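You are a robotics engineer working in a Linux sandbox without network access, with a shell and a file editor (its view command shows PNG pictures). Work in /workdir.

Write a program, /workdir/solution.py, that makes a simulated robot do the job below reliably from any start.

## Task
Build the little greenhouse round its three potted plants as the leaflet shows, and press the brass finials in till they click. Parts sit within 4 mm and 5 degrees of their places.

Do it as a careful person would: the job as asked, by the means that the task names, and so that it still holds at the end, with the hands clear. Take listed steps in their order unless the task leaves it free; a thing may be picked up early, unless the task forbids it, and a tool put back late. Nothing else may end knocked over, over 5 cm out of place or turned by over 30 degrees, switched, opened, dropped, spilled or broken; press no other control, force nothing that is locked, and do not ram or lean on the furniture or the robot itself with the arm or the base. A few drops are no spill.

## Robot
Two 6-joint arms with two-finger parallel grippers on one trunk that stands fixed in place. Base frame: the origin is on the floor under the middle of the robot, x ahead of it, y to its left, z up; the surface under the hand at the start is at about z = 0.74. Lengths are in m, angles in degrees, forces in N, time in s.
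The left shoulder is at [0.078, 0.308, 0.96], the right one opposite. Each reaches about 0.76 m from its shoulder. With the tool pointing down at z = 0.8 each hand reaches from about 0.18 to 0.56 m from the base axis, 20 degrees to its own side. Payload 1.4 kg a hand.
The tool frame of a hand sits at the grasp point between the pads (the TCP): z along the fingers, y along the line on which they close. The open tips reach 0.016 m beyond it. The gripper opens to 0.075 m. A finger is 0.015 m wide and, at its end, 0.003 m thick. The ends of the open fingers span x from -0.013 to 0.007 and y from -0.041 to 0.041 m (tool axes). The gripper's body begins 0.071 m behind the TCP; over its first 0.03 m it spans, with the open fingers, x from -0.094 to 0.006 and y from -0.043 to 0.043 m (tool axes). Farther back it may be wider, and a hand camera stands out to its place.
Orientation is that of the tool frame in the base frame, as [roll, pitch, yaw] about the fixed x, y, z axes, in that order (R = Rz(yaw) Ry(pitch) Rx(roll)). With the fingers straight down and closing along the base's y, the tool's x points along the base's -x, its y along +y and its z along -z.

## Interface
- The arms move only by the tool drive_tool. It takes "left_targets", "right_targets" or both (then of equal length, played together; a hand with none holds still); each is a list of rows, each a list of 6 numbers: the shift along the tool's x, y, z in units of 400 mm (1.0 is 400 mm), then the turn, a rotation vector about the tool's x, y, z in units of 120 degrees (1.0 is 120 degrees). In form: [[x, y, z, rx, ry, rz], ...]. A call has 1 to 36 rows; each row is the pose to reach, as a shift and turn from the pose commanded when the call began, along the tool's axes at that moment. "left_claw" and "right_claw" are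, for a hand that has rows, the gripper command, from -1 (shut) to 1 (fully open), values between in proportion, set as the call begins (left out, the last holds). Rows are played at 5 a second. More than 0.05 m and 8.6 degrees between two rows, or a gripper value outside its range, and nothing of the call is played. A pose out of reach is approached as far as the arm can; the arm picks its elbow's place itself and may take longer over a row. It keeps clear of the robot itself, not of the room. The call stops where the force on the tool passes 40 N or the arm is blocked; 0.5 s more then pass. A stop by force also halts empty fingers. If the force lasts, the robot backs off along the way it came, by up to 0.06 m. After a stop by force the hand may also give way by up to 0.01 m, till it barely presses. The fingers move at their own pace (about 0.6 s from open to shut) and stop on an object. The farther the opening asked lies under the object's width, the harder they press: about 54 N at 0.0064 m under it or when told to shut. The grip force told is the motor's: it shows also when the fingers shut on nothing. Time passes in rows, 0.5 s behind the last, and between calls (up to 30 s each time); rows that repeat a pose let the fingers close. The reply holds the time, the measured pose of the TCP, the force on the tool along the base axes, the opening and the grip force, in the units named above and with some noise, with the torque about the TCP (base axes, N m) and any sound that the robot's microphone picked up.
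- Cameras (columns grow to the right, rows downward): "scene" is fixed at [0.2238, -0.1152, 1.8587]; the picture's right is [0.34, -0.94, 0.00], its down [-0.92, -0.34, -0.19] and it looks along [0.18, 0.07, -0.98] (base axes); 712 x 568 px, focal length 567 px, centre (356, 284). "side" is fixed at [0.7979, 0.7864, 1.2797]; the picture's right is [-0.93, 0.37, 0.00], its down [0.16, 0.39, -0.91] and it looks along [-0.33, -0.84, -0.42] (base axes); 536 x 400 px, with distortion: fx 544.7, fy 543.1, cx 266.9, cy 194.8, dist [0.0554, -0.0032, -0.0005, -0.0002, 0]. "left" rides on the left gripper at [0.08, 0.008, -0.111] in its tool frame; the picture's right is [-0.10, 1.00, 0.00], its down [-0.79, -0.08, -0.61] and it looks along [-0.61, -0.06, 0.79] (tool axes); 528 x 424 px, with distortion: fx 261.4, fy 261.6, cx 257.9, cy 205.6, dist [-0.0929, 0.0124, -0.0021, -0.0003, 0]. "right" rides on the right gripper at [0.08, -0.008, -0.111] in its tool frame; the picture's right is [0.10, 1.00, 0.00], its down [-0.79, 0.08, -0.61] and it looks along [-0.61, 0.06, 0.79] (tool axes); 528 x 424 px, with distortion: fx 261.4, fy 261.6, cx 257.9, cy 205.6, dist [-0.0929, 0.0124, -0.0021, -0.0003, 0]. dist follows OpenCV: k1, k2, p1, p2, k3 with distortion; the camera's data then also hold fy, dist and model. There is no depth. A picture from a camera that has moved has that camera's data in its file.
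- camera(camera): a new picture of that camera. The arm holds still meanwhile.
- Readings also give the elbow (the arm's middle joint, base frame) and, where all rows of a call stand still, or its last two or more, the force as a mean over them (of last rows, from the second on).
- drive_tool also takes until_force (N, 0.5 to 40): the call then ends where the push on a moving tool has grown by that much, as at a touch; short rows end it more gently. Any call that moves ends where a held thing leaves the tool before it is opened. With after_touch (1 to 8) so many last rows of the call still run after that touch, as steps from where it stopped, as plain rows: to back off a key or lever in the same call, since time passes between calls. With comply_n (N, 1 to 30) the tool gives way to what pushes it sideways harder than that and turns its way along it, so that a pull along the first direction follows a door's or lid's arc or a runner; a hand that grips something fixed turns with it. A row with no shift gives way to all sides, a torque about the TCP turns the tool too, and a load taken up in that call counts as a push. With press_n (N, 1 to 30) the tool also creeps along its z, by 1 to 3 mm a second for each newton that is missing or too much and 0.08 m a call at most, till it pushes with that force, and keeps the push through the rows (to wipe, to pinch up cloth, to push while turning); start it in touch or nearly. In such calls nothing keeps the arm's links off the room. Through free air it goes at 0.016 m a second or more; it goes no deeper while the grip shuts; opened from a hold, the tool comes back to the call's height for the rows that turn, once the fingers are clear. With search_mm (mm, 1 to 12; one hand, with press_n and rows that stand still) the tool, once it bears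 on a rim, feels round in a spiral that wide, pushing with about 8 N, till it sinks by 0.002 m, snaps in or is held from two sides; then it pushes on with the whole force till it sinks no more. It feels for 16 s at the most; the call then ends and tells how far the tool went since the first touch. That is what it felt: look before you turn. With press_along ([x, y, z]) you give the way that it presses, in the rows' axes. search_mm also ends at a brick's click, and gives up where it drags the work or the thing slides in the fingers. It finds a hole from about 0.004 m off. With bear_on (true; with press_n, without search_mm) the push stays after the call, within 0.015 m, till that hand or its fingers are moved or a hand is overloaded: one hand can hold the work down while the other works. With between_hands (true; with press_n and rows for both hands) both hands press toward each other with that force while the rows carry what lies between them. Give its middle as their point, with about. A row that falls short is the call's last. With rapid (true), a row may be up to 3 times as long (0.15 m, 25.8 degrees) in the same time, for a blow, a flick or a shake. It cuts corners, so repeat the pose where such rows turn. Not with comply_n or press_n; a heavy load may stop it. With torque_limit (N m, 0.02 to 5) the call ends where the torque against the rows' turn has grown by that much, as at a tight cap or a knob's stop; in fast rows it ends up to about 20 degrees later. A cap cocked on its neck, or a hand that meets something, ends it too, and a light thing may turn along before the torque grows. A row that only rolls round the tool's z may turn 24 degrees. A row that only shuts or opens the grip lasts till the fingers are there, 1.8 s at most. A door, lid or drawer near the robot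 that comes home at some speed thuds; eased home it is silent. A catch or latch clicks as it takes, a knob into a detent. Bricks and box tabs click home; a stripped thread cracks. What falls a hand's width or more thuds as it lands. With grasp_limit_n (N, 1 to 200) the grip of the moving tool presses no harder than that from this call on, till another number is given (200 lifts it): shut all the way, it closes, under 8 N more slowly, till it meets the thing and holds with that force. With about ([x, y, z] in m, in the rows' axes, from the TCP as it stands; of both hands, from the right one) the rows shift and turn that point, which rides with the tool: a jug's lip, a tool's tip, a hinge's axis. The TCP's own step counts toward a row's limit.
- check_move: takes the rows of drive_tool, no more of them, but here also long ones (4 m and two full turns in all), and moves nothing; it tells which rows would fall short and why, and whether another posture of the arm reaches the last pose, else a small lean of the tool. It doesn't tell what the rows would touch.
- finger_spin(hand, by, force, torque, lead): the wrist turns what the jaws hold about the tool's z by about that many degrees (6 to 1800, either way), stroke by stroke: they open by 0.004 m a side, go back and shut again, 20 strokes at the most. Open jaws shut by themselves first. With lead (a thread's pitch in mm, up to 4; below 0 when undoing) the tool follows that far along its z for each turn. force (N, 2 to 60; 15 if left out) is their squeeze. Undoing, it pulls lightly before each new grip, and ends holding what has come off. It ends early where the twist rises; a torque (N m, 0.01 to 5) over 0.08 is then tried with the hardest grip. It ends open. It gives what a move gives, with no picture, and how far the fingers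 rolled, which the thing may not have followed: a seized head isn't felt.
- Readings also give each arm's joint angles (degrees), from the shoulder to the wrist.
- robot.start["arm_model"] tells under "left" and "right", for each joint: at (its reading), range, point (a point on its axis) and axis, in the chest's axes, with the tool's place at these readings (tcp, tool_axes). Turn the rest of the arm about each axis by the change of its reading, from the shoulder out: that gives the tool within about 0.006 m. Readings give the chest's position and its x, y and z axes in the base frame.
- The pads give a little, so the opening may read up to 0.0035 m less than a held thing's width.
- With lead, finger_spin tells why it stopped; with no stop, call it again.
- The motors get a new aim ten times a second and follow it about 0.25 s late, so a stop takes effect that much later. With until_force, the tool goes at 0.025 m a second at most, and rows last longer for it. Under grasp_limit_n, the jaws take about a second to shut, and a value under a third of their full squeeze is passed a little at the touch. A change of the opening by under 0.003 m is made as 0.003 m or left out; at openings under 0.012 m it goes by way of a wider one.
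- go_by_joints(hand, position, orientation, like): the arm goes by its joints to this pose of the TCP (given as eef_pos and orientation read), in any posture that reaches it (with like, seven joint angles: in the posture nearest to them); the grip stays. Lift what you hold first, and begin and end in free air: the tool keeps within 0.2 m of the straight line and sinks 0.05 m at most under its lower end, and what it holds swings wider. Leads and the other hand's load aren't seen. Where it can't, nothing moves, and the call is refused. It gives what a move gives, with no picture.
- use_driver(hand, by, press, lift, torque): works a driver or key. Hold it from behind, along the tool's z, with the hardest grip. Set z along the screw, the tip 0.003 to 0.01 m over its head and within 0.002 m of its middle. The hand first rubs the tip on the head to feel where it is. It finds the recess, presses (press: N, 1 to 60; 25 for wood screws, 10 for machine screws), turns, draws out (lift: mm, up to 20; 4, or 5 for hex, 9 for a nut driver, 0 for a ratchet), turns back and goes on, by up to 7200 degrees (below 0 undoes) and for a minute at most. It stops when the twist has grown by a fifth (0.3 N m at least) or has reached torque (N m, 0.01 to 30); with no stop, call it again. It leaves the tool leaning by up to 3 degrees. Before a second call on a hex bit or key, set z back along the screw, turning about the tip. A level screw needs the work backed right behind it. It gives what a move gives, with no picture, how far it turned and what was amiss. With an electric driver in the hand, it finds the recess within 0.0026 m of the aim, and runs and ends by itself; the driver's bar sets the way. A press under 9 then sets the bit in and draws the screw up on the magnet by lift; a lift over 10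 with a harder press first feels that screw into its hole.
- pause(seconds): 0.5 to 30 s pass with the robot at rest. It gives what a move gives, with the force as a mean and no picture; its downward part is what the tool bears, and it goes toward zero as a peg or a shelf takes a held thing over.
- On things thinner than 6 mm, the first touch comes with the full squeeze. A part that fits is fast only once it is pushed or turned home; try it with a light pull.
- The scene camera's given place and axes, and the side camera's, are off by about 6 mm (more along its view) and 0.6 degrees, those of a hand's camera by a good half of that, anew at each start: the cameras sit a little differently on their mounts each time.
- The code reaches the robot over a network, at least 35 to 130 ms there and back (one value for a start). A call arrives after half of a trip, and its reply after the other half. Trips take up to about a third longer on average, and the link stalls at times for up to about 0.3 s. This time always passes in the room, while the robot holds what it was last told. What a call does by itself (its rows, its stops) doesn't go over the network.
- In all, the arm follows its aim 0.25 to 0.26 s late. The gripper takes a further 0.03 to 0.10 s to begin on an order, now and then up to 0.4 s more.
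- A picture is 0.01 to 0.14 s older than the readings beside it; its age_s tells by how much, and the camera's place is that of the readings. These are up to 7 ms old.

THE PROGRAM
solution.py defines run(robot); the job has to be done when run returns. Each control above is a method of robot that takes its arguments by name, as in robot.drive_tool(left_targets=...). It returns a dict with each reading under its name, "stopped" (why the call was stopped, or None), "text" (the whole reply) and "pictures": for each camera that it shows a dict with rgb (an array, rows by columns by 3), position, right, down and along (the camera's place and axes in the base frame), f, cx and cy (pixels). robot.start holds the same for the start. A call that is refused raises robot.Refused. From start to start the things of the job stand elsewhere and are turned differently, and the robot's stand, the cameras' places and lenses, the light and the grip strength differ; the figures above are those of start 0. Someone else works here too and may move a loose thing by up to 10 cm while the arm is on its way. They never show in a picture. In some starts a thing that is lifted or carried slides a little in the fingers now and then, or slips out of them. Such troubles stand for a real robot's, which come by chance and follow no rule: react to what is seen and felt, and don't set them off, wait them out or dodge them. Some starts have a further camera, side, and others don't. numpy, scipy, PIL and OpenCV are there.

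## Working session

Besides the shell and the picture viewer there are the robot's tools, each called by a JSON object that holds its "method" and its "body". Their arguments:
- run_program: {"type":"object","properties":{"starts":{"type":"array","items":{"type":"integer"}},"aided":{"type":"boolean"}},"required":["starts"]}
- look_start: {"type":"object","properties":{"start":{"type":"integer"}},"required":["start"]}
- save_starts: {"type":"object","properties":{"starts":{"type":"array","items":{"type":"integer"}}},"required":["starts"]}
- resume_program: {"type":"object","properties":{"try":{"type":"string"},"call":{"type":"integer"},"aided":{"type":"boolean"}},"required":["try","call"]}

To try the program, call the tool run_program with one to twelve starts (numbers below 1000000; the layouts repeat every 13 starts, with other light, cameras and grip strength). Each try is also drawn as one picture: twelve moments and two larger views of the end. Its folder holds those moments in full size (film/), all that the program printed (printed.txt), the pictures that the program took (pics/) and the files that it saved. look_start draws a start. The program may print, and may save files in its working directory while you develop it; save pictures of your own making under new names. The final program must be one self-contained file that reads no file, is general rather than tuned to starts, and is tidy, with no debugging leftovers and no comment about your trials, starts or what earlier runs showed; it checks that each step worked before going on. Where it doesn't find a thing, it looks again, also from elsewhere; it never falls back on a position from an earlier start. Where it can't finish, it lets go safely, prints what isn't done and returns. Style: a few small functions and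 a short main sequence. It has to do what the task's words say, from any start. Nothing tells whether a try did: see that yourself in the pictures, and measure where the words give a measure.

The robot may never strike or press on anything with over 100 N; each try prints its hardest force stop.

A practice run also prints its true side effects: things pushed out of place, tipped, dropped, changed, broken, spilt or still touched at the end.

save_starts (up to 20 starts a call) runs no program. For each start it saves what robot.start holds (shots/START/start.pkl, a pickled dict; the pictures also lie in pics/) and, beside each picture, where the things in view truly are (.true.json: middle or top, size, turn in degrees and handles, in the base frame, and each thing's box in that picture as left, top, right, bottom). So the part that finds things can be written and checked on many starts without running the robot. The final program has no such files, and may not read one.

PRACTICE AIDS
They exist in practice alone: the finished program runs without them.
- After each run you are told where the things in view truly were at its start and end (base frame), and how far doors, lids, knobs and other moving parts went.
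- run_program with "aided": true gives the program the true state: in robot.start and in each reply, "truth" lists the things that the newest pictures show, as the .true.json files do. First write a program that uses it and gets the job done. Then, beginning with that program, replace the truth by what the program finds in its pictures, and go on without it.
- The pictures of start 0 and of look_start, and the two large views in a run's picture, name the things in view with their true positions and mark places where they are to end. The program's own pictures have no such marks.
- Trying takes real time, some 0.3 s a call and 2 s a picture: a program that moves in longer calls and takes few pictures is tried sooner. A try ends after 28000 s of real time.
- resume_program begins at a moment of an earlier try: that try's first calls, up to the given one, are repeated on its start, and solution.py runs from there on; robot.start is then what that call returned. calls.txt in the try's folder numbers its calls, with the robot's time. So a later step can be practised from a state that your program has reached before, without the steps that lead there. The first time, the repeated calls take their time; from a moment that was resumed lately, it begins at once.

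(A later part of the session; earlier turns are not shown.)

```bash
cd /workdir; cat src/h_work.py
```

```text
# ---------------------------------------------------------------- taking, passing and setting parts

TIPS, HOVER, LOOSELY = mm((0, 0, 10)), 0.007, 4


def raised(T, height):
    return pose(height * Z) @ T


def held_grip(arm):
    return Grips(inv(arm.held.local)[None], np.array([arm.held.width]), np.zeros(1))


def attach(arm, part, grip):
    """Hang a part on the hand that has shut on it. The pads centre it and turn it square."""
    slip = twist_of(inv(arm.body.pose) @ part.pose @ grip.poses[0]) * (1, 0, 1, 0, 1, 0)
    part.put(arm.body, nudge(slip) @ inv(grip.poses[0]), doubt(1.2, 1.5))
    arm.held, part.width, part.home = part, grip.widths[0], None


def detach(shop, arm):
    part, arm.held = arm.held, None
    part.put(shop.mat, inv(shop.mat.pose) @ part.pose, doubt(1.5, 2))
    return part


def forget(shop, part):
    shop.parts.remove(part)
    for arm in shop.arms:
        arm.held = None if arm.held is part else arm.held


def check_hold(shop, arm):
    if arm.opening < max(arm.held.width - 0.005, 0.0009):
        name = arm.held.name
        forget(shop, arm.held)
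        raise Trouble(f"the {name} has slipped out")


def reach_round(shop, arm, part, grip, way, eyes):
    """Bring the open fingers round a part, looking again at each stage."""
    for distance in (STANDOFF, 0.012, 0.0):
        for _ in range(2):
            T = pose(distance * way) @ part.pose @ grip.taken()[0]
            if arm.room(arm.ik(T)) < 0 or not arm.line(T):
                raise Trouble(f"cannot get at the {part.name}")
            if distance == 0:
                return arm.settle(T, TIPS, (0.0012, 0.0018, 0.035))
            shop.look(eyes, part)
            if norm(arm.misses(pose(distance * way) @ part.pose @ grip.taken()[0], TIPS))[0] < 0.004:
                break


def take(shop, part, arm, grip, way):
    """Pick a part up. False if it turns out to lie so differently that the grip has to be chosen anew."""
    opening, before = grip.opening()[0], part.pose
    starts = arm.ik(pose(np.array([[0.03], [0.015], [0]]) * unit(way + Z) + STANDOFF * way) @ part.pose @ grip.taken()[0])
    gaps = np.where(arm.room(starts) > 2, shop.gaps(arm, starts, opening, shop.standing()), -1)
    shop.go(arm, starts[np.minimum(gaps, 0.015).argmax()], opening)
    if not (shop.look([arm], part) or shop.look([arm], part)):
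        shop.mirages.append(part.middle())
        forget(shop, part)
        raise Trouble(f"the {part.name} is not where it was seen")
    if norm(apply(part.pose, part.kind.feet) - apply(before, part.kind.feet)).max() > 0.008:
        return False
    reach_round(shop, arm, part, grip, way, [arm])
    arm.grip(0.0, 8 if grip.skews[0] else 200)
    attach(arm, part, grip)
    arm.line(highest(shop, arm, arm.body.pose, (0.05, 0.04, 0.032)), 0.008)
    if grip.skews[0]:
        arm.grip(0.0)
    check_hold(shop, arm)
    return True


def let_go(shop, arm):
    """Open the fingers and draw them off by the way with the most room."""
    arm.relax()
    opening = min(arm.held.width + 0.011, OPEN)
    arm.grip(opening)
    part, T = detach(shop, arm), arm.body.pose
    ways = np.array([unit(k * Z - (1 - k) * T[:3, 2] + 1e-6) for k in (0.5, 0.75, 0.25, 1, 0)])
    q = arm.ik(pose(ways[:, None] * STANDOFF * np.array([0.2, 0.45, 0.7, 1])[:, None]) @ T)
    gaps = shop.gaps(arm, q, opening, shop.obstacles(arm))
    way = ways[(gaps.min(1) + 0.1 * gaps.mean(1) + 0.002 * np.minimum(arm.room(q).min(1) - 2, 0)).argmax()]
    arm.line(pose(STANDOFF * way) @ T, 0.007)
    return part


def fitting_pose(shop, part, goal, depth, height):
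    """The pose of a part at some height over its goal on the base, moved as the parts that take it are moved from their places."""
    mates = [p for p in shop.parts if p.home is not None and p.name not in POTS]
    feet, shifts = apply(raised(goal, height), part.kind.feet), []
    for foot, entry in zip(feet, apply(raised(goal, depth), part.kind.feet)):
        gaps = [m.shape.distance(apply(inv(m.home), entry))[0] for m in mates]
        mate = mates[np.argmin(gaps)] if min(gaps, default=1) < 0.012 else None
        shifts.append(apply(mate.local @ inv(mate.home), foot)[0] - foot if mate else 0 * foot)
    middle, shifts = feet.mean(0), np.array(shifts)
    levers = np.cross(np.eye(3), (feet - middle)[:, None]).transpose(0, 2, 1).reshape(-1, 3)
    tilt = np.linalg.solve(levers.T @ levers + 1e-4 * np.eye(3), levers.T @ shifts.ravel())
    return shop.base.pose @ pose(middle + shifts.mean(0), rot(tilt)) @ pose(-middle) @ raised(goal, height)


def clicked(shop):
    return "snap" in shop.heard or "click" in shop.heard


def press(shop, arm, eyes, tool):
    """Push the held part straight down, harder each time, till it clicks. Failing that, line it up anew and push again."""
    for _ in range(3):
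        for force in (6, 8.5, 11, 14, 17, 20):
            if clicked(shop) or not arm.push(-force * Z):
                break
        arm.relax()
        if clicked(shop):
            break
        arm.held.unsettle(1.5, 2)
        shop.jolt(2)
        shop.look(eyes, arm.held)
        arm.line(tool(0.001), 0.002, free=False)
    return clicked(shop)


def height_left(arm, T, feet):
    return -arm.misses(T, feet)[:, 2].min()


def sink(arm, T, feet, within, caught=0, most=3):
    """Lower the held part to a tool pose in short moves; where it catches, bear on it a little more and work it round."""
    least = height_left(arm, T, feet)
    while (left := height_left(arm, T, feet)) > within and caught <= most:
        step = min(left, 0.003 if caught else 0.008)
        path = arm.straight(raised(T, left - step - 0.001 - 0.002 * caught), 0.004)
        if caught:
            J = np.linalg.inv(jacobian(arm.hand, path[-1])[:3, :3])
            ring = (turn(Z, np.arange(0, 720, 45)) @ X) * np.r_[np.linspace(0.4, 1, 8), np.linspace(1, 0, 8)][:, None] * 0.0007 * caught
            path = np.vstack([path, path[-1] + np.c_[ring @ J.T, np.zeros((len(ring), 3))]])
        arm.follow(path, free=False)
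        caught = caught + 1 if least - height_left(arm, T, feet) < step / 3 else 0
        least = min(least, height_left(arm, T, feet))
    return left <= within


def see_held(shop, eyes, part):
    if not (shop.look(eyes, part) or shop.look(eyes, part)):
        raise Trouble(f"the {part.name} does not show in the hand")


def enter(shop, arm, eyes, tool, depth):
    """Line the held part up over its opening and dip it in; where it meets the rim, lift it and try anew."""
    part, bite = arm.held, min(depth, 0.005)
    within = (part.kind.leeway, 0.003, 0.022)
    for attempt in range(7):
        guess = pose(min(attempt // 2, 1) * shop.random.normal(size=3) * (0.0006, 0.0006, 0))
        for _ in range(4):
            feet, T = part.feet(), arm.over(guess @ tool(depth), HOVER)
            if worst(arm.amiss(T, feet, within)[0]) < 1.3:
                break
            near = norm(arm.misses(T, feet)).max() < 0.005
            if arm.settle(T, feet, within) and near:
                break
            see_held(shop, eyes, part)
        feet, T = part.feet(), tool(depth - bite)
        for more in (0, 0.002, 0.004):
            arm.dip(more + height_left(arm, T, feet))
            if height_left(arm, T, feet) < bite / 2:
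                return True
        if sink(arm, T, feet, bite / 2, 1, 2):
            return True
        arm.line(arm.over(tool(depth), HOVER + 0.002), 0.004, free=False)
        part.unsettle(1.5, 2)
        shop.jolt(1.5)
        see_held(shop, eyes, part)
    return False


def lower(shop, arm, eyes, tool, height):
    """Bring a part that has entered its opening down to a height, and see that it has truly got there."""
    part = arm.held
    for _ in range(3):
        sink(arm, tool(height), part.feet(), 0.0012)
        arm.relax()
        part.unsettle(1.5, 2)
        shop.jolt(1.5)
        shop.look(eyes, part)
        miss = arm.misses(tool(height), part.feet())
        if norm(miss[:, :2]).max() > 0.004 or miss[:, 2].min() > -0.0025:
            break
    return norm(miss[:, :2]).max() <= 0.004 and miss[:, 2].min() > -0.0025


def guide_in(shop, arm, eyes, tool, depth, drop):
    """Take the held part from over its opening to where it is let go. A pane is held loosely once it runs in its slots."""
    slots = arm.held.kind.slots
    if not enter(shop, arm, eyes, tool, depth) or (slots and not enter(shop, arm, eyes, tool, slots)):
        return False
    if slots:
        arm.grip(0.0, LOOSELY)
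    return all(lower(shop, arm, eyes, tool, height) for height in ([slots * 0.6] if slots else []) + [drop])


def highest(shop, arm, T, heights):
    """The tool pose raised by the first of these heights that the arm reaches with room to spare."""
    poses = raised(T, np.array(heights)[:, None])
    q = arm.ik(poses)
    easy = (arm.room(q) > 2) & (shop.gaps(arm, q, arm.opening, shop.standing()) > 0.01)
    return poses[easy.argmax() if easy.any() else -1]


def set_in_place(shop, arm, plan, goal, drop):
    """Line the held part up over its place under both cameras, lower it in and let go. True if it then sits right."""
    part, other, depth = arm.held, shop.other(arm), plan.depth
    tool = lambda height: fitting_pose(shop, part, goal, depth, height) @ inv(part.local)
    shop.go(arm, arm.ik(highest(shop, arm, tool(depth), (0.03, 0.022, 0.015))))
    check_hold(shop, arm)
    points = np.vstack([apply(raised(goal, depth + h), part.kind.feet) for h in (0, 0.012)] + [apply(raised(goal, depth), part.shape.middle)])
    ghosts = arm.bodies + [b for h in (0, depth / 2) for b in arm.ghost(tool(h))] + arm.ghost(tool(0) @ pose(-STANDOFF * Z))
    eyes, feet = [arm] + [other] * shop.watch(other, apply(shop.base.pose, points), ghosts, along=arm.body.pose[:3, 1]), part.feet()
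    part.unsettle(2.5, 3.5)
    see_held(shop, eyes, part)
    if norm(part.feet() - feet).max() > 0.006:
        return False
    shop.heard = ""
    if not guide_in(shop, arm, eyes, tool, depth, drop):
        arm.line(tool(depth + 0.015), 0.006, free=False)
        arm.grip(0.0)
        shop.jolt(3)
        raise Trouble(f"the {part.name} does not go in")
    if part.name == "finial" and not press(shop, arm, eyes, tool):
        print("The finial has not clicked.")
    let_go(shop, arm)
    part.put(shop.base, inv(shop.base.pose) @ fitting_pose(shop, part, goal, depth, 0), doubt(1.5, 1.5))
    shop.jolt(1.5)
    if not shop.look(eyes, part):
        forget(shop, part)
        raise Trouble(f"the {part.name} is not at its place")
    corners = part.shape.corners
    if norm(apply(part.local, corners) - apply(goal, corners)).max() < 0.004:
        part.home = goal
    return part.home is not None


def set_down(shop, arm, spot):
    """Lay the held part on a free spot of the mat."""
    part = arm.held
    shop.go(arm, arm.ik(raised(spot, 0.025) @ inv(part.local)))
    shop.look([arm], part)
    check_hold(shop, arm)
    T, middle = spot @ inv(part.local), apply(part.local, part.shape.middle)
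    arm.line(raised(T, 0.004))
    sink(arm, T, middle, 0.001, most=0)
    let_go(shop, arm)
    part.put(shop.mat, *lying(part.shape, *apply(part.local, part.shape.middle)[0, :2], (inv(shop.mat.pose) @ spot)[:3, :3]))


def hand_over(shop, arm, plan, grip):
    """Pass the held part to the other hand."""
    part, other = arm.held, shop.other(arm)
    meetings = plan.meetings(arm, 3000)
    takes = meetings @ part.local @ grip.poses[0]
    poses = [(arm, meetings), (arm, meetings @ pose(-0.05 * Z)), (other, takes), (other, takes @ pose(-0.05 * Z))]
    costs = -np.minimum(np.min([a.room(a.ik(T)) for a, T in poses], 0), 25) + 6 * norm(arm.ik(meetings) - arm.q)
    if part.name in POTS:
        costs += 1000 * ((meetings @ part.local)[:, 2, 2] < 0.97)
    for i in np.argsort(costs)[:60]:
        q = [a.ik(T[i]) for a, T in poses]
        if min(a.room(j) for (a, _), j in zip(poses, q)) > 4 and shop.gaps(arm, np.array(q[:2]), arm.opening, shop.standing()).min() > 0.025 \
                and shop.gaps(other, np.array(q[2:]), 0.03, shop.standing()).min() > 0.025 \
                and shop.gaps(other, np.array(q[2:]), 0.03, arm.ghost(meetings[i])).min() > 0.008:
            break
    else:
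        raise Trouble("the hands find no place to meet")
    shop.go(arm, q[0])
    check_hold(shop, arm)
    shop.go(other, q[3], grip.opening()[0])
    part.unsettle(2.5, 3.5)
    see_held(shop, [other, arm], part)
    reach_round(shop, other, part, grip, -takes[i, :3, 2], [other, arm])
    other.grip(0.0)
    if other.opening < grip.widths[0] - 0.005:
        other.line(other.body.pose @ pose(-0.05 * Z), opening=grip.opening()[0])
        raise Trouble(f"the {other.hand} hand has missed the {part.name}")
    opening, arm.held = part.width + 0.016, None
    attach(other, part, grip)
    arm.grip(min(opening, OPEN))
    arm.line(arm.body.pose @ pose(-0.05 * Z))
    shop.park(arm)


def choose(shop, name, place, depth):
    """The spare part of a name that is easiest to bring to a place: its plan, and the arm, grip and way to take it with."""
    if not spare(shop, name):
        hunt(shop, name)
    plans = [Plan(shop, part, place, depth) for part in spare(shop, name)]
    cost, plan, *first = min((plan.first_grip() for plan in plans), key=lambda f: f[0])
    if not np.isfinite(cost):
        raise Trouble(f"no grip on the {name} leads to its place")
    return plan, first


def fit(shop, name, place, depth):
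    """Do one step of the leaflet, trying again after whatever goes wrong. True if the part sits."""
    for _ in range(8):
        arm = next((a for a in shop.arms if a.held), None)
        try:
            if arm is None:
                plan, first = choose(shop, name, place, depth)
                take(shop, plan.part, *first)
                continue
            _, what, how = plan.onward(arm, held_grip(arm))[0]
            if what == "pass":
                hand_over(shop, arm, plan, how)
            elif what == "park":
                set_down(shop, arm, how)
            elif what is None:
                raise Trouble(f"this grip on the {name} leads nowhere")
            elif set_in_place(shop, arm, plan, *how):
                return True
        except Trouble as trouble:
            print(f"Trying again: {trouble}.")
    return False
```

```bash
cd /workdir; cat src/f_plan.py
```

```text
# ---------------------------------------------------------------- choosing grips

STANDOFF, PASSING, PARKING = 0.035, 4.0, 3.0


class Grips:
    """Tool poses in a part's frame, each with the width between the pads, a cost, and the skew at which it is taken."""

    def __init__(self, poses, widths, costs, skews=None):
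        self.poses, self.widths, self.costs = poses, widths, costs
        self.skews = np.zeros(len(poses)) if skews is None else skews

    def __getitem__(self, which):
        which = np.atleast_1d(which)
        return Grips(self.poses[which], self.widths[which], self.costs[which], self.skews[which])

    def __len__(self):
        return len(self.poses)

    def times(self, count):
        return self[np.tile(np.arange(len(self)), count)]

    def turned(self, turns):
        more = self.times(len(turns))
        more.poses = (turns[:, None] @ self.poses).reshape(-1, 4, 4)
        return more

    def skewed(self, skews):
        more = self.times(len(skews))
        more.skews = np.repeat(skews, len(self))
        return more

    def taken(self):
        return self.poses @ pose(R=turn(X, self.skews))

    def opening(self):
        return np.minimum(self.widths + 0.018 + 0.0007 * np.abs(self.skews), OPEN)


def grips_of(kind):
    """Every pinch of a kind from all round its closing axis, where the fingers keep off the part."""
    poses, widths, costs = [], [], []
    for (point, axis, width, bite, cost), s in itertools.product(kind.pinches, BOTH):
        ahead = -X if axis[2] else -Z
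        R = np.c_[np.cross(s * axis, ahead), s * axis, ahead] @ turn(Y, np.arange(-180, 180, 7.5))
        poses += list(pose(mm(*point), R) @ pose(mm(0, 0, bite - 16)))
        widths, costs = widths + [width / 1000] * len(R), costs + [cost] * len(R)
    grips = Grips(np.array(poses), np.array(widths), np.array(costs))
    balls = hand_balls(grips.poses, grips.widths + 0.008)
    deep = (np.arange(balls.shape[1]) >= 2 * len(FINGER_BALLS))
    part = [Body("part", kind.shape)]
    return grips[(clearance(balls[:, ~deep], part) > 0.002) & (clearance(balls[:, deep], part) > 0.008)]


def best_few(costs, count):
    order = np.argsort(costs)[:count]
    return order[np.isfinite(costs[order])]


def ease(arm, T, opening, bodies):
    """A cost for each tool pose that grows near the ends of the joints' ranges and near the bodies; infinite beyond."""
    q, costs = arm.ik(T), np.full(len(T), np.inf)
    left = arm.room(q)
    ok = np.flatnonzero(left > 3)
    if len(ok):
        balls, own = arm.balls(q[ok], np.broadcast_to(opening, len(T))[ok])
        gap = 1000 * np.minimum(clearance(balls, bodies, 0.01), own)
        tight = (np.maximum(8 - gap, 0) / 4) ** 2 + 1.5 * np.maximum(2 - gap, 0)
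        cramped = (np.maximum(10 - left[ok], 0) / 5) ** 2 + (np.maximum(np.degrees(np.abs(q[ok, 4])) - 45, 0) / 16) ** 2
        skyward = 4 * np.maximum(T[ok, 2, :3] @ arm.eye.local[:3, 2] + 0.3, 0)
        costs[ok] = np.where(gap > -2, tight + cramped + skyward, np.inf)
    return costs


def ease_along(arm, T, shifts, opening, bodies, costs):
    """The worst ease on a passage, for the poses whose cost so far is finite."""
    costs, opening = costs.copy(), np.broadcast_to(opening, len(T))
    for shift in shifts:
        ok = np.isfinite(costs)
        costs[ok] = np.maximum(costs[ok], ease(arm, pose(np.broadcast_to(shift, (len(T), 3))[ok]) @ T[ok], opening[ok], bodies))
    return costs


def ease_to_leave(arm, T, opening, bodies, costs, up=Z):
    """The best way for open fingers to come and go: backward, upward or between. Gives costs and ways."""
    ways = [unit(k * up - (1 - k) * T[:, :3, 2] + 1e-6) for k in (0.5, 1, 0)]
    tries = np.array([ease_along(arm, T, [way * STANDOFF * k for k in (1, 0.3, 0.65)], opening, bodies, costs) + 0.05 * i
                      for i, way in enumerate(ways)])
    return tries.min(0), np.array(ways)[tries.argmin(0), np.arange(len(T))]


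class Plan:
    """How a part gets to its place: straight from a grip, by way of the other hand, or by way of a new spot on the mat."""

    def __init__(self, shop, part, place, depth):
        self.shop, self.part, self.kind, self.place, self.depth = shop, part, part.kind, place, depth
        self.goals = place @ self.kind.turns
        self.bodies, self.grips, self.memo = shop.standing(but=part), grips_of(part.kind), {}

    def remembered(self, key, work):
        if key not in self.memo:
            self.memo[key] = work()
        return self.memo[key]

    def placing(self, arm, grips):
        """Cost of setting the part from each grip, with the best (turn of the goal, height of release) for it."""
        choices = list(itertools.product(self.goals, self.kind.drops))
        T = np.concatenate([pose(drop * Z) @ self.shop.base.pose @ goal @ grips.poses for goal, drop in choices])
        drops, opening = np.repeat([drop for _, drop in choices], len(grips)), np.tile(grips.widths, len(choices))
        rises = [(share * (self.depth + 0.015 - drops))[:, None] * Z for share in (1, 0.5, 0.15)]
        costs = ease(arm, T, opening + 0.011, self.bodies)
        costs = ease_along(arm, T, rises, opening, self.bodies, costs)
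        costs = ease_to_leave(arm, T, opening + 0.011, self.bodies + [Body("goal", self.kind.shape, self.shop.base, self.place)], costs)[0]
        ok = np.isfinite(costs)
        q = arm.ik(pose((self.depth - drops[ok])[:, None] * Z) @ T[ok])
        stretch = np.maximum(-36 - np.degrees(q[:, 2]), 0) / 14
        costs[ok] += 4 * np.abs(jacobian(arm.hand, q)[:, 2, 3:]).sum(1) + stretch ** 2 + 80 * drops[ok] + (1 + T[ok, 2, 2]) / 2
        costs = costs.reshape(len(choices), -1)
        return costs.min(0) + grips.costs, [choices[i] for i in costs.argmin(0)]

    def picking(self, arm, grips, where):
        """Cost of taking each grip on the part where it lies, and the way to come in."""
        T = pose(0.003 * Z) @ where @ grips.taken()
        bodies = self.bodies + [Body("part", self.kind.shape, None, where)] * (where.ndim == 2)
        costs = np.where(np.abs(T[:, 2, 1]) < 0.1 + 0.016 * np.abs(grips.skews), 0, np.inf)
        costs = ease_along(arm, T, [0 * Z, 0.03 * Z], grips.opening(), bodies, costs)
        costs, ways = ease_to_leave(arm, T, grips.opening(), bodies, costs)
        return costs + (grips.skews / 9) ** 2 + 0.5 * (grips.skews != 0), ways

    def worth(self, arm, passes):
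        """The grips from which an arm does best, with that many passes allowed, and their costs."""
        def work():
            if passes:
                grips = self.grips[self.shop.random.permutation(len(self.grips))[:90]]
                costs = self.passing(arm, grips, passes)[0] + grips.costs
            else:
                grips, costs = self.grips, self.placing(arm, self.grips)[0]
            best = best_few(costs + self.shop.random.uniform(0, 1.5, len(costs)) * (costs > costs.min()), 36)
            return grips[best], costs[best]
        return self.remembered((arm.hand, passes), work)

    def meetings(self, arm, count):
        """Random poses of a hand in the room in front of the robot, with its joints far from their ends."""
        random = self.shop.random
        R = rot(unit(random.normal(size=(6 * count, 3))) * random.uniform(0, np.pi, (6 * count, 1))) @ turn(Y, 130)
        T = pose(random.uniform((0.25, -0.15, 0.93), (0.5, 0.2, 1.12), (6 * count, 3)), R)
        return T[arm.room(arm.ik(T)) > 15]

    def passing(self, arm, grips, passes):
        """Cost of going on from each grip by passing the part to the other hand, and that hand's grip."""
        other = self.shop.other(arm)
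        takes, values = self.worth(other, passes - 1)
        takes, values = takes.turned(self.kind.turns), np.tile(values, len(self.kind.turns))
        meetings = self.remembered(arm.hand, lambda: self.meetings(arm, 200))
        costs, chosen = np.full(len(grips), np.inf), [None] * len(grips)
        for i in range(len(grips) if len(takes) else 0):
            relative = inv(grips.poses[i]) @ takes.poses
            gaps = clearance(hand_balls(relative, takes.opening()), hand_bodies(grips.widths[i] + 0.014), 0.035)
            totals = np.where(gaps > 0.016, values + PASSING + 100 * (0.035 - gaps), np.inf)
            for k in best_few(totals, 6):
                if np.sum(other.room(other.ik(meetings @ relative[k])) > 10) > 2:
                    costs[i], chosen[i] = totals[k], takes[k]
                    break
        return costs, chosen

    def spots(self):
        """Free spots on the mat from which the part can go straight to its place, and their costs."""
        random, count = self.shop.random, 400
        lying = turn(Y, 90) if self.name == "finial" else np.eye(3)
        middle = np.c_[random.uniform((-0.19, -0.33), (0.06, 0.33), (count, 2)), np.full(count, np.abs(lying[2]) @ (self.kind.shape.high - self.kind.shape.middle))]
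        spots = pose(middle, turn(Z, random.uniform(0, 360, count)) @ lying) @ pose(-self.kind.shape.middle)
        on_mat = np.all(np.abs(apply(spots, self.kind.balls[:, :3])[..., :2] - mm(-35, 0)) < mm(172, 392), (1, 2))
        spots = self.shop.mat.pose @ spots[on_mat]
        spots = spots[clearance(carried(pose(0.02 * Z) @ spots, self.kind.balls * (1, 1, 1, 0) + (0, 0, 0, 0.018)), self.bodies) > 0][:60]
        costs = np.full(len(spots), np.inf)
        for arm in self.shop.arms:
            grips, values = self.worth(arm, 0)
            grips, values = grips.turned(self.kind.turns), np.tile(values, len(self.kind.turns))
            if len(grips) and len(spots):
                picks = self.picking(arm, grips.times(len(spots)), np.repeat(spots, len(grips), 0))[0]
                costs = np.minimum(costs, (picks.reshape(len(spots), -1) + values).min(1))
        best = best_few(costs, 16)
        return spots[best], costs[best]

    def parking(self, arm, grips):
        """Cost of going on from each grip by setting the part down elsewhere, and where."""
        spots, values = self.remembered("spots", self.spots) if self.name in LOOSE else ([], [])
        if not len(spots):
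            return np.full(len(grips), np.inf), [None] * len(grips)
        spots, values = (spots[:, None] @ self.kind.turns).reshape(-1, 4, 4), np.repeat(values, len(self.kind.turns))
        tries = grips.times(len(spots))
        tries.skews[:] = 0
        costs = self.picking(arm, tries, np.repeat(spots, len(grips), 0))[0].reshape(len(spots), -1) + values[:, None]
        return costs.min(0) + PARKING, spots[costs.argmin(0)]

    @property
    def name(self):
        return self.part.name

    def least(self):
        return min(self.worth(arm, 0)[1].min(initial=np.inf) for arm in self.shop.arms)

    def onward(self, arm, grips):
        """For each grip the cheapest way on, as (cost, what to do, how). Dearer ways are worked out only if needed."""
        ways = (("place", 0, lambda: self.placing(arm, grips)), ("park", PARKING, lambda: self.parking(arm, grips)),
                ("pass", PASSING, lambda: self.passing(arm, grips, 1)), ("pass", 2 * PASSING, lambda: self.passing(arm, grips, 2)))
        best = [(np.inf, None, None)] * len(grips)
        for what, least, work in ways:
            if min(b[0] for b in best) > least + self.least() + 1 or not least:
                costs, hows = work()
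                best = [(c, what, how) if c < b[0] else b for c, how, b in zip(costs + (what != "place") * grips.costs / 2, hows, best)]
        return best

    def first_grip(self):
        """The cost of this plan, the plan, and the arm, the grip and the way in with which to take the part up."""
        count = len(self.kind.turns) * len(self.kind.skews)
        grips, found = self.grips.turned(self.kind.turns).skewed(self.kind.skews), []
        options = [(arm, *self.picking(arm, grips, self.part.pose)) for arm in self.shop.arms]
        for arm, costs, ways in options:
            totals = costs + np.tile(self.placing(arm, self.grips)[0], count)
            found += [(totals[i], arm, grips[i], ways[i]) for i in best_few(totals, 1)]
        for arm, costs, ways in options:
            some = best_few(costs + grips.costs + self.shop.random.uniform(0, 1.5, len(costs)), 40)
            if len(some) and min([f[0] for f in found], default=np.inf) > self.least() + PARKING + costs.min():
                found += [(costs[i] + on[0], arm, grips[i], ways[i]) for i, on in zip(some, self.onward(arm, grips[some]))]
        cost, *first = min(found, key=lambda f: f[0], default=(np.inf,))
        return cost, self, *first
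```

```bash
cd /workdir; cat src/g_find.py; cat dev/harness.py; cat dev/build.py; cat dev/pl.sh; cat dev/sub.py
```

```text
# ---------------------------------------------------------------- finding the kit and its loose parts

def camera_pose(picture):
    return pose(picture["position"], np.array([picture["right"], picture["down"], picture["along"]]).T)


def level_grid(low, high, height, grain):
    x, y = np.meshgrid(*(np.arange(a, b + grain / 2, grain) for a, b in zip(low, high)), indexing="ij")
    return np.stack([x, y, np.full(x.shape, height)], -1)


def from_above(bodies, reach, grain):
    """The height and material of some bodies, seen from straight above on a square grid."""
    half = np.ceil(reach / grain) * grain
    grid = level_grid((-half, -half), (half, half), 0.0, grain)
    depth, material, _ = cast(bodies, 20 * Z, unit(grid.reshape(-1, 3) - 20 * Z))
    return 20 - depth.reshape(grid.shape[:2]), material.reshape(grid.shape[:2])


def scene_view(shop):
    return View(shop.picture("scene"), shop.overhead)


def find_kit(shop, picture):
    """Place the mat, and the scene camera with it. False if the picture does not bear it out."""
    shop.overhead = Body("scene camera")
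    shop.overhead.put(None, camera_pose(picture), doubt((6, 6, 10), 0.6))
    view, grid = View(picture, shop.overhead), level_grid((-0.1, -0.9), (1.2, 0.9), MAT_TOP, 0.004)
    tone = sample(view.tones, view.project(grid))
    green = np.clip((-0.12 - tone[..., 1]) / 0.1, 0, 1).astype(np.float32)
    found = []
    for yaw in range(-12, 13, 3):
        shop.mat.put(None, pose(R=turn(Z, yaw)))
        material = from_above([shop.mat, shop.base], 0.48, 0.004)[1]
        mat = (material == MATERIAL["mat"]).astype(np.float32)
        score = cv2.filter2D(green, -1, 2 * mat - cv2.dilate(mat, np.ones((35, 35))), borderType=cv2.BORDER_CONSTANT)
        found.append((score.max(), yaw, grid.reshape(-1, 3)[score.argmax()]))
    _, yaw, middle = max(found, key=lambda f: f[0])
    shop.mat.put(None, pose(middle, turn(Z, yaw)), doubt((15, 15, 0.3), (0.02, 0.02, 3)))
    shop.parts = [Part(name, shop.mat, pose(place), doubt(0.8, 0.8)) for name, place in RACKED]
    for reaches in ((6.0, 4.0), (3.0, 2.0)):
        lines = outlines([view], [shop.mat, shop.base] + shop.parts, shop.everything())
        fine_fit([shop.mat, shop.overhead], lines, reaches)
    return support([o for o in lines if o.body is shop.base]) > 0.4


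def lying(shape, x, y, R):
    """The pose of a part that lies in this attitude with its middle over a point, and the doubt about it."""
    corners = (shape.corners - shape.middle) @ R.T + (x, y, 0)
    under = corners[corners[:, 2] < corners[:, 2].min() + 0.002]
    inside = [(mm(180, 400) - np.abs(p[..., :2] - mm(-35, 0))).min(-1) for p in (np.array([x, y]), under)]
    height, unsure = (0, 0.5) if inside[0] > 0.003 else (-TABLE_DEPTH, 0.5) if inside[1].max() < -0.003 else (-TABLE_DEPTH / 2, 4)
    axes = np.kron(np.eye(2), R.T)
    spread = doubt((3, 3, unsure), (2 * unsure, 2 * unsure, np.degrees(0.005 / norm(shape.high - shape.low))))
    return pose((x, y, height - corners[:, 2].min()), R) @ pose(-shape.middle), axes @ spread @ axes.T


def evidence(shop, view, grid, materials):
    """For some materials, how much more the picture looks like them than like the bare mat or table, from 0 to 1."""
    origin, points = view.eye.pose[:3, 3], apply(shop.mat.pose, grid)
    uv = view.project(points)
    coarse = points[::2, ::2]
    behind = cast(shop.everything(), origin, unit(coarse.reshape(-1, 3) - origin))[1].reshape(coarse.shape[:2])
    behind = np.kron(behind, np.ones((2, 2), int))[:len(grid), :grid.shape[1]]
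    behind[~view.inside(uv) | (apply(inv(view.eye.pose), points)[..., 2] < 0)] = MATERIAL["clutter"]
    tone = sample(view.tones, uv)
    mat, table = behind == MATERIAL["mat"], np.isin(behind, (MATERIAL["table"], MATERIAL["unknown"]))
    usual = [np.median(tone[ground], 0) if ground.sum() > 200 else TONES[MATERIAL[name]]
             for ground, name in ((mat, "mat"), (behind == MATERIAL["table"], "table"))]
    near = [cv2.dilate(ground.astype(np.uint8), np.ones((5, 5))) > 0 for ground in (mat, table)]
    bare = np.min([np.where(n, norm(tone - colour), 9) for n, colour in zip(near, usual)], 0)
    free = cv2.erode((mat | table).astype(np.uint8), np.ones((2, 2)))
    tone = tone - usual[0] + TONES[MATERIAL["mat"]]
    return {m: (free * bare / (bare + norm(tone - TONES[m]) + 0.03)).astype(np.float32) for m in materials}


def candidates(shop, view, name, R, count):
    """The places where a part in this attitude looks most likely from above, as (score, x, y, attitude)."""
    kind, grain = KINDS[name], 0.002
    reach = norm(kind.shape.high - kind.shape.middle) + 0.008
    height, material = from_above([Body(name, kind.shape, None, lying(kind.shape, 0, 0, R)[0])], reach, grain / 2)
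    there = np.isfinite(height).astype(np.uint8)
    ring = cv2.dilate(there, np.ones((13, 13))) - cv2.dilate(there, np.ones((5, 5)))
    sizes = {m: np.sqrt(np.sum(material == m)) for m in np.unique(material[there > 0])}
    stencils = {m: 4 * ((material == m) / size ** 2 - ring / ring.sum()) * size / sum(sizes.values()) for m, size in sizes.items()}
    grid = level_grid(mm(-300, -460), mm(260, 560), np.median(height[there > 0]) - 0.008 * (name in POTS), grain)
    likely = evidence(shop, view, grid, sizes)
    yaws = np.arange(0, 360 / len(kind.turns) if R[2, 2] > 0.99 else 360, np.degrees(0.004 / reach))
    scores = np.zeros((len(yaws),) + grid.shape[:2], np.float32)
    for (i, yaw), m in itertools.product(enumerate(yaws), sizes):
        spin = cv2.getRotationMatrix2D((len(there) // 2,) * 2, yaw, 1)
        stencil = cv2.warpAffine(cv2.GaussianBlur(stencils[m], (3, 3), 0), spin, there.shape)[::2, ::2]
        scores[i] += cv2.filter2D(likely[m], -1, stencil, borderType=cv2.BORDER_CONSTANT)
    best, yaw, found = scores.max(0), yaws[scores.argmax(0)], []
    best[shop.room.shape.distance(grid.reshape(-1, 3) * (1, 1, 0)).reshape(best.shape) < 0] = 0
    for _ in range(count):
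        i = np.unravel_index(best.argmax(), best.shape)
        found.append((best[i], *grid[i][:2], turn(Z, yaw[i]) @ R))
        best[norm(grid - grid[i]) < 0.015] = 0
    return found


def sightings(shop, view, name):
    """Parts of this name that may be lying about in a view, each with its merit."""
    found, kind = [], KINDS[name]
    for R in kind.rests:
        for score, x, y, attitude in candidates(shop, view, name, R, 5):
            part = Part(name, shop.mat, *lying(kind.shape, x, y, attitude))
            lines = outlines([view], [part], shop.everything() + [part], 2)
            if lines and all(norm(part.middle() - place) > 0.012 for place in shop.mirages):
                fine_fit([part], lines, (2.5, 2.0))
                part.put(shop.mat, part.local, part.doubt)
                others = [body for body in shop.standing() if body is not shop.room]
                if clearance(carried(pose(0.005 * Z) @ part.pose, kind.balls)[None], others)[0] > -0.005:
                    found.append((score * (0.4 + support(lines)), part))
    return found


def search(shop, view, names, least=0.15):
    """Add to the known parts those of these names that a view shows, the plainest first."""
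    names = list(names)
    while names:
        rivals = set(names) & set(POTS) if names[0] in POTS else names[:1]
        merit, part = max([s for name in sorted(rivals) for s in sightings(shop, view, name)], key=lambda s: s[0], default=(0, None))
        if merit > least:
            shop.parts.append(part)
        names.remove(part.name if merit > least else names[0])


def fit_mount(shop, arm):
    """Find how a hand's camera sits from where it sees the fingers."""
    shots = []
    for opening in (OPEN, 0.02):
        arm.grip(opening)
        shots.append((shop.view(arm), hand_bodies(arm.opening)))
    for _, (palm, *_) in shots:
        palm.put(None, arm.body.pose)
    arm.eye.put(arm.body, MOUNTS[arm.hand], doubt(2.5, 0.25))
    for reaches in ((7.0, 4.0), (3.0, 2.0)):
        fine_fit([arm.eye], [o for view, hand in shots for o in outlines([view], hand[1:], hand)], reaches)


def get_bearings(shop, arm):
    """Learn an arm's errors by looking at the kit from a few sides."""
    for i, middle in enumerate([mm(-20, 60 * SIDE[arm.hand], 20), mm(-90, 200, 20), mm(-40, 0, 20)]):
        shop.watch(arm, apply(shop.mat.pose, middle + mm((-90, -120, 0), (90, 120, 0), (-90, 120, 0), (90, -120, 0))), near=0.3 - 0.03 * i)
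        if i == 0:
            fit_mount(shop, arm)
        shop.look([arm])
    shop.park(arm)


def survey(shop):
    for arm in shop.arms:
        arm.sync()
        arm.travel(np.array([arm.q, shop.resting(arm)]))
    if not any(find_kit(shop, shop.picture("scene")) for _ in range(3)):
        raise Trouble("the kit is not in sight")
    search(shop, scene_view(shop), LOOSE)
    for arm in shop.arms:
        get_bearings(shop, arm)


def spare(shop, name):
    return [p for p in shop.parts if p.name == name and p.home is None]


def hunt(shop, name):
    """Look for a missing part: from overhead with the arms out of the way, then with the hand cameras over the mat."""
    for arm in shop.arms:
        shop.park(arm)
    search(shop, scene_view(shop), [name])
    for y, x in itertools.product((300, 130, -40, -200, -340), (-170, 10)):
        arm = shop.arms[y < 0]
        if not spare(shop, name) and shop.watch(arm, apply(shop.mat.pose, mm(x, y, 0) + np.c_[90 * SQUARE, np.zeros(4)] / 1000), near=0.24, steep=0.95):
            shop.look([arm])
            search(shop, shop.view(arm), [name], 0.25)
    if not spare(shop, name):
        shop.mirages.clear()
        raise Trouble(f"no {name} is in sight")
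# ---- development harness
import pickle, time, os, traceback, json
np.set_printoptions(precision=1, suppress=True, linewidth=200)
CFG = json.load(open('/workdir/dev/cfg.json'))
class Rec:
    def __init__(s, robot): s.r, s.n, s.start, s.t, s.log, s.Refused = robot, 0, robot.start, 0, [], robot.Refused
    def __getattr__(s, name):
        def f(**k):
            r = getattr(s.r, name)(**k); s.n += 1; s.t = r.get('time', s.t)
            if name == 'camera': s.last = r
            else: s.log.append((s.n, name, k, {a: b for a, b in r.items() if a != 'pictures'}))
            if r.get('stopped') or r.get('heard'): say('REPLY', name, r.get('stopped'), r.get('heard'))
            return r
        return f
LOG = open('log.txt', 'w') if __name__ not in ('__main__', 'x') else None
def say(*a):
    import re
    s = re.sub(r'np\.(float64|int64)\(([^)]*)\)', r'\2', ' '.join([f'[{REC.n}]'] + [str(x) for x in a])).replace('array', '')
    if LOG: print(s, file=LOG, flush=True)
    if not s.split('] ', 1)[1].startswith(('  ', 'take', 'set_in', 'DONE', '===')): _print(s[:150], flush=True)
_print = print
def print(*a, **k):
    if REC and not k: say(*a)
    else: _print(*a, **k)
def snapshot(shop):
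    par = lambda p: 'mat' if p.parent is shop.mat else 'base' if p.parent is shop.base else [a.body for a in shop.arms].index(p.parent)
    return pickle.dumps(dict(n=REC.n if REC else 0, mat=shop.mat.local, base=(shop.base.local, shop.base.doubt), strains=[a.strain for a in shop.arms], over=shop.overhead.local, mirages=shop.mirages, random=shop.random,
        parts=[(p.name, par(p), {k: v for k, v in vars(p).items() if k not in ('parent', 'shape', 'kind')}) for p in shop.parts],
        arms=[(a.errors.mean, a.errors.cov, a.eye.local, a.lag, a.reading, a.aim, a.opening) for a in shop.arms]))
def restore(shop, blob):
    d = pickle.loads(blob); shop.mat.put(None, d['mat']); shop.overhead = Body('scene', None, None, d['over']); shop.mirages = d['mirages']; shop.random = d['random']; shop.parts = []
    for a, (m, c, e, lag, a.reading, a.aim, a.opening) in zip(shop.arms, d['arms']):
        a.errors.mean[:] = m; a.errors.cov = c; a.eye.put(a.body, e); a.lag = lag; a.held = None; a.update()
    for n, par, v in d['parts']:
        if v['home'] is not None: par = 'base'
        p = Part(n, getattr(shop, par) if par in ('mat', 'base') else shop.arms[par].body, np.eye(4), None); vars(p).update(v); shop.parts.append(p)
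        if par not in ('mat', 'base'): shop.arms[par].held = p
    if 'base' in d:
        shop.base.put(shop.mat, *d['base'])
        for a, a.strain in zip(shop.arms, d['strains']): a.update()
    return d['n']
def overlay(view, bodies, scene, s=2):
    im = cv2.resize(np.clip(view.raw[..., ::-1], 0, 255).astype(np.uint8), None, fx=s, fy=s, interpolation=cv2.INTER_CUBIC)
    for o in outlines([view], bodies, scene, 4):
        for u in o.pixels(): cv2.circle(im, tuple(((u + .5) * s * 16 - 8).astype(int)), 8, (255, 0, 255), -1, cv2.LINE_AA, 4)
    return im
U = np.array([1000] * 3 + [57.3] * 3)
def based(T0, T1): return np.r_[T1[:3, 3] - T0[:3, 3], rotvec(T1 @ inv(T0))] * U
REC = None
def instrument():
    look0, view0 = Shop.look, Shop.view
    def view(self, arm):
        v = view0(self, arm); v.pic = REC.last['pictures'][arm.hand]; v.raw = v.pic['rgb']; self.views.append(v); return v
    def look(self, arms, wanted=None):
        self.views = []; blob = snapshot(self); A = [a.body.pose for a in arms]; P = wanted.local if wanted else None; B = self.base.local
        ok = look0(self, arms, wanted); sc = self.everything()
        say('  look', *[f'{a.hand[0]}{"LOST" * v.lost} {based(T, a.body.pose)}' for a, T, v in zip(arms, A, self.views)], f'{wanted.name} {wanted.shown:.2f} {twist_of(inv(P) @ wanted.local) * U} sd {np.sqrt(np.diag(wanted.doubt)) * U}' if wanted else '', *(['BASE', twist_of(self.base.local)[[0, 1, 5]] * U[[0, 1, 5]]] if norm(based(B, self.base.local)) > 0.5 else []))
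        if CFG.get('pics', 1):
            pickle.dump((blob, [a.hand for a in arms], self.parts.index(wanted) if wanted else None, [{**v.pic, 'rgb': cv2.imencode('.png', v.raw)[1]} for v in self.views]), open(f'look{REC.n:04d}.pkl', 'wb'))
            cv2.imwrite(f'look{REC.n:04d}.jpg', np.hstack([overlay(v, [self.mat, self.base] + self.parts, sc)[:600] for v in self.views]))
        return ok
    Shop.look, Shop.view = look, view
    def wrap(name, note):
        f0 = globals()[name]
        def f(*a, **k):
            if note: say(name, note(*a))
            return f0(*a, **k)
        globals()[name] = f
    tilt = lambda T: np.degrees(np.arccos(np.clip(-T[2, 2], -1, 1))).round()
    wrap('take', lambda shop, part, arm, grip, way: (part.name, arm.hand, 'at', part.local[:3, 3] * 1000, 'tilt', tilt(part.pose @ grip.poses[0]), 'skew', grip.skews[0], grip.poses[0, :3, 3] * 1000))
    wrap('set_in_place', lambda shop, arm, plan, goal, drop: (arm.hand, 'opening', round(arm.opening * 1000, 1), 'tilt', tilt(goal @ inv(arm.held.local)), 'drop', drop))
    wrap('hand_over', lambda shop, arm, plan, grip: arm.hand); wrap('set_down', lambda shop, arm, spot: (arm.hand, spot[:3, 3] * 1000))
    sink0, settle0 = sink, Arm.settle
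    def sink1(arm, T, feet, *a, **k):
        n = REC.n; ok = sink0(arm, T, feet, *a, **k); say('  sink', ok, REC.n - n, (arm.misses(T, feet)[[0, -1][:len(feet)]] * 1000).round(1).tolist(), 'F', arm.force); return ok
    def settle1(arm, T, feet, *a):
        n = REC.n; ok = settle0(arm, T, feet, *a); say('  settle', ok, REC.n - n, (arm.misses(T, feet).mean(0) * 1000), based(arm.body.pose, T)[3:], 'n %.1f' % worst(arm.amiss(T, feet, a[0])[0]), 'bend %.0f' % (np.degrees(arm.q[2]) + 76)); return ok
    dip0, push0 = Arm.dip, Arm.push
    def dip(arm, d):
        T = arm.body.pose; ok = dip0(arm, d); say('  dip %.1f' % (d * 1000), based(T, arm.body.pose)[:3], 'F', arm.force); return ok
    def push(arm, f, *a):
        T = arm.body.pose; ok = push0(arm, f, *a); say('  push', f, based(T, arm.body.pose), 'F', arm.force, 'op %.1f' % (arm.opening * 1000)); return ok
    Arm.dip, Arm.push = dip, push; globals().update(settle0=settle0, dip0=dip0)
    globals()['sink'] = sink1; Arm.settle = settle1
def run(robot):
    global REC
    REC = Rec(robot); instrument(); shop = Shop(REC); shop.views = []; t0 = time.time()
    try:
        if robot.start['time'] > 0:
            import glob
            ds = [(f, pickle.load(open(f, 'rb'))) for f in sorted(glob.glob('/workdir/runs/*/step*.pkl'), reverse=True)]
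            f, d = min(ds, key=lambda x: round(sum(norm(r[4] - a.reading) for r, a in zip(x[1]['arms'], shop.arms)), 2))
            print('resume', f); REC.n = restore(shop, pickle.dumps(d))
        else:
            survey(shop)
            for a in shop.arms: say(a.hand, 'offsets', np.degrees(a.errors.offset(a.reading)), 'stand', a.errors.mean[:6] * U, 'lag', np.degrees(a.lag).ravel())
        first = sum(p.home is not None for p in shop.parts)
        if CFG.get('extra'): globals().update(locals()); exec(open(CFG['extra']).read(), globals()); return
        for i, (name, place, depth) in list(enumerate(STEPS))[first:CFG.get('until', 99)]:
            open(f'step{i:02d}_{REC.n}.pkl', 'wb').write(snapshot(shop)); say(f'=== {i} {name} t={REC.t:.0f} real={time.time() - t0:.0f}')
            if not fit(shop, name, place, depth / 1000): say('FAILED'); break
            p = [p for p in shop.parts if p.home is not None and norm(p.home[:3, 3] - place[:3, 3]) < 1e-4][0]; say('DONE', name, based(p.home, p.local))
        else: open(f'step{i + 1:02d}_{REC.n}.pkl', 'wb').write(snapshot(shop))
    except Exception: traceback.print_exc(file=__import__('sys').stdout)
    finally: say('END', sum(p.home is not None for p in shop.parts), f't={REC.t:.0f} real={time.time() - t0:.0f}'); pickle.dump(REC.log, open('log.pkl', 'wb'))
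"""build solution.py: python dev/build.py [extra files appended]"""
import glob,sys
s=''.join(open(f).read() for f in sorted(glob.glob('/workdir/src/[a-z]_*.py')))
for f in sys.argv[1:]: s+='\n\n'+open(f).read()
open('/workdir/solution.py','w').write(s)
#!/bin/bash
# compact log: pl.sh RUN FROM TO
awk -v a=$2 -v b=$3 '{ if (match($0,/^\[[0-9]+\]/)) n=substr($0,2,RLENGTH-2)+0; if (n>=a && n<=b) print }' /workdir/runs/$1*/log.txt | sed -E 's/np\.(float64|int64)\(([^)]*)\)/\2/g; s/array//g; s/ +/ /g; s/\[ /[/g; s/ \]/]/g; s/-0\. /0 /g; s/0\. /0 /g; s/-?0\.\]/0]/g; s/ sd \[.*\]( BASE|$)/\1/; s/(look [lr]) \[([^ ]+ [^ ]+ [^ ]+) [^]]*\]/\1 [\2]/; s/\] ([lr]) \[([^ ]+ [^ ]+ [^ ]+) [^]]*\]/] \1 [\2]/' | cut -c1-200
def sub(p,*pairs):
    s=open(p).read()
    for a,b in zip(pairs[::2],pairs[1::2]):
        assert a in s,(p,a)
        s=s.replace(a,b)
    open(p,'w').write(s)
def between(p,a,b,new):
    s=open(p).read(); i=s.index(a); j=s.index(b,i) if b else len(s)
    open(p,'w').write(s[:i]+new+s[j:])
```

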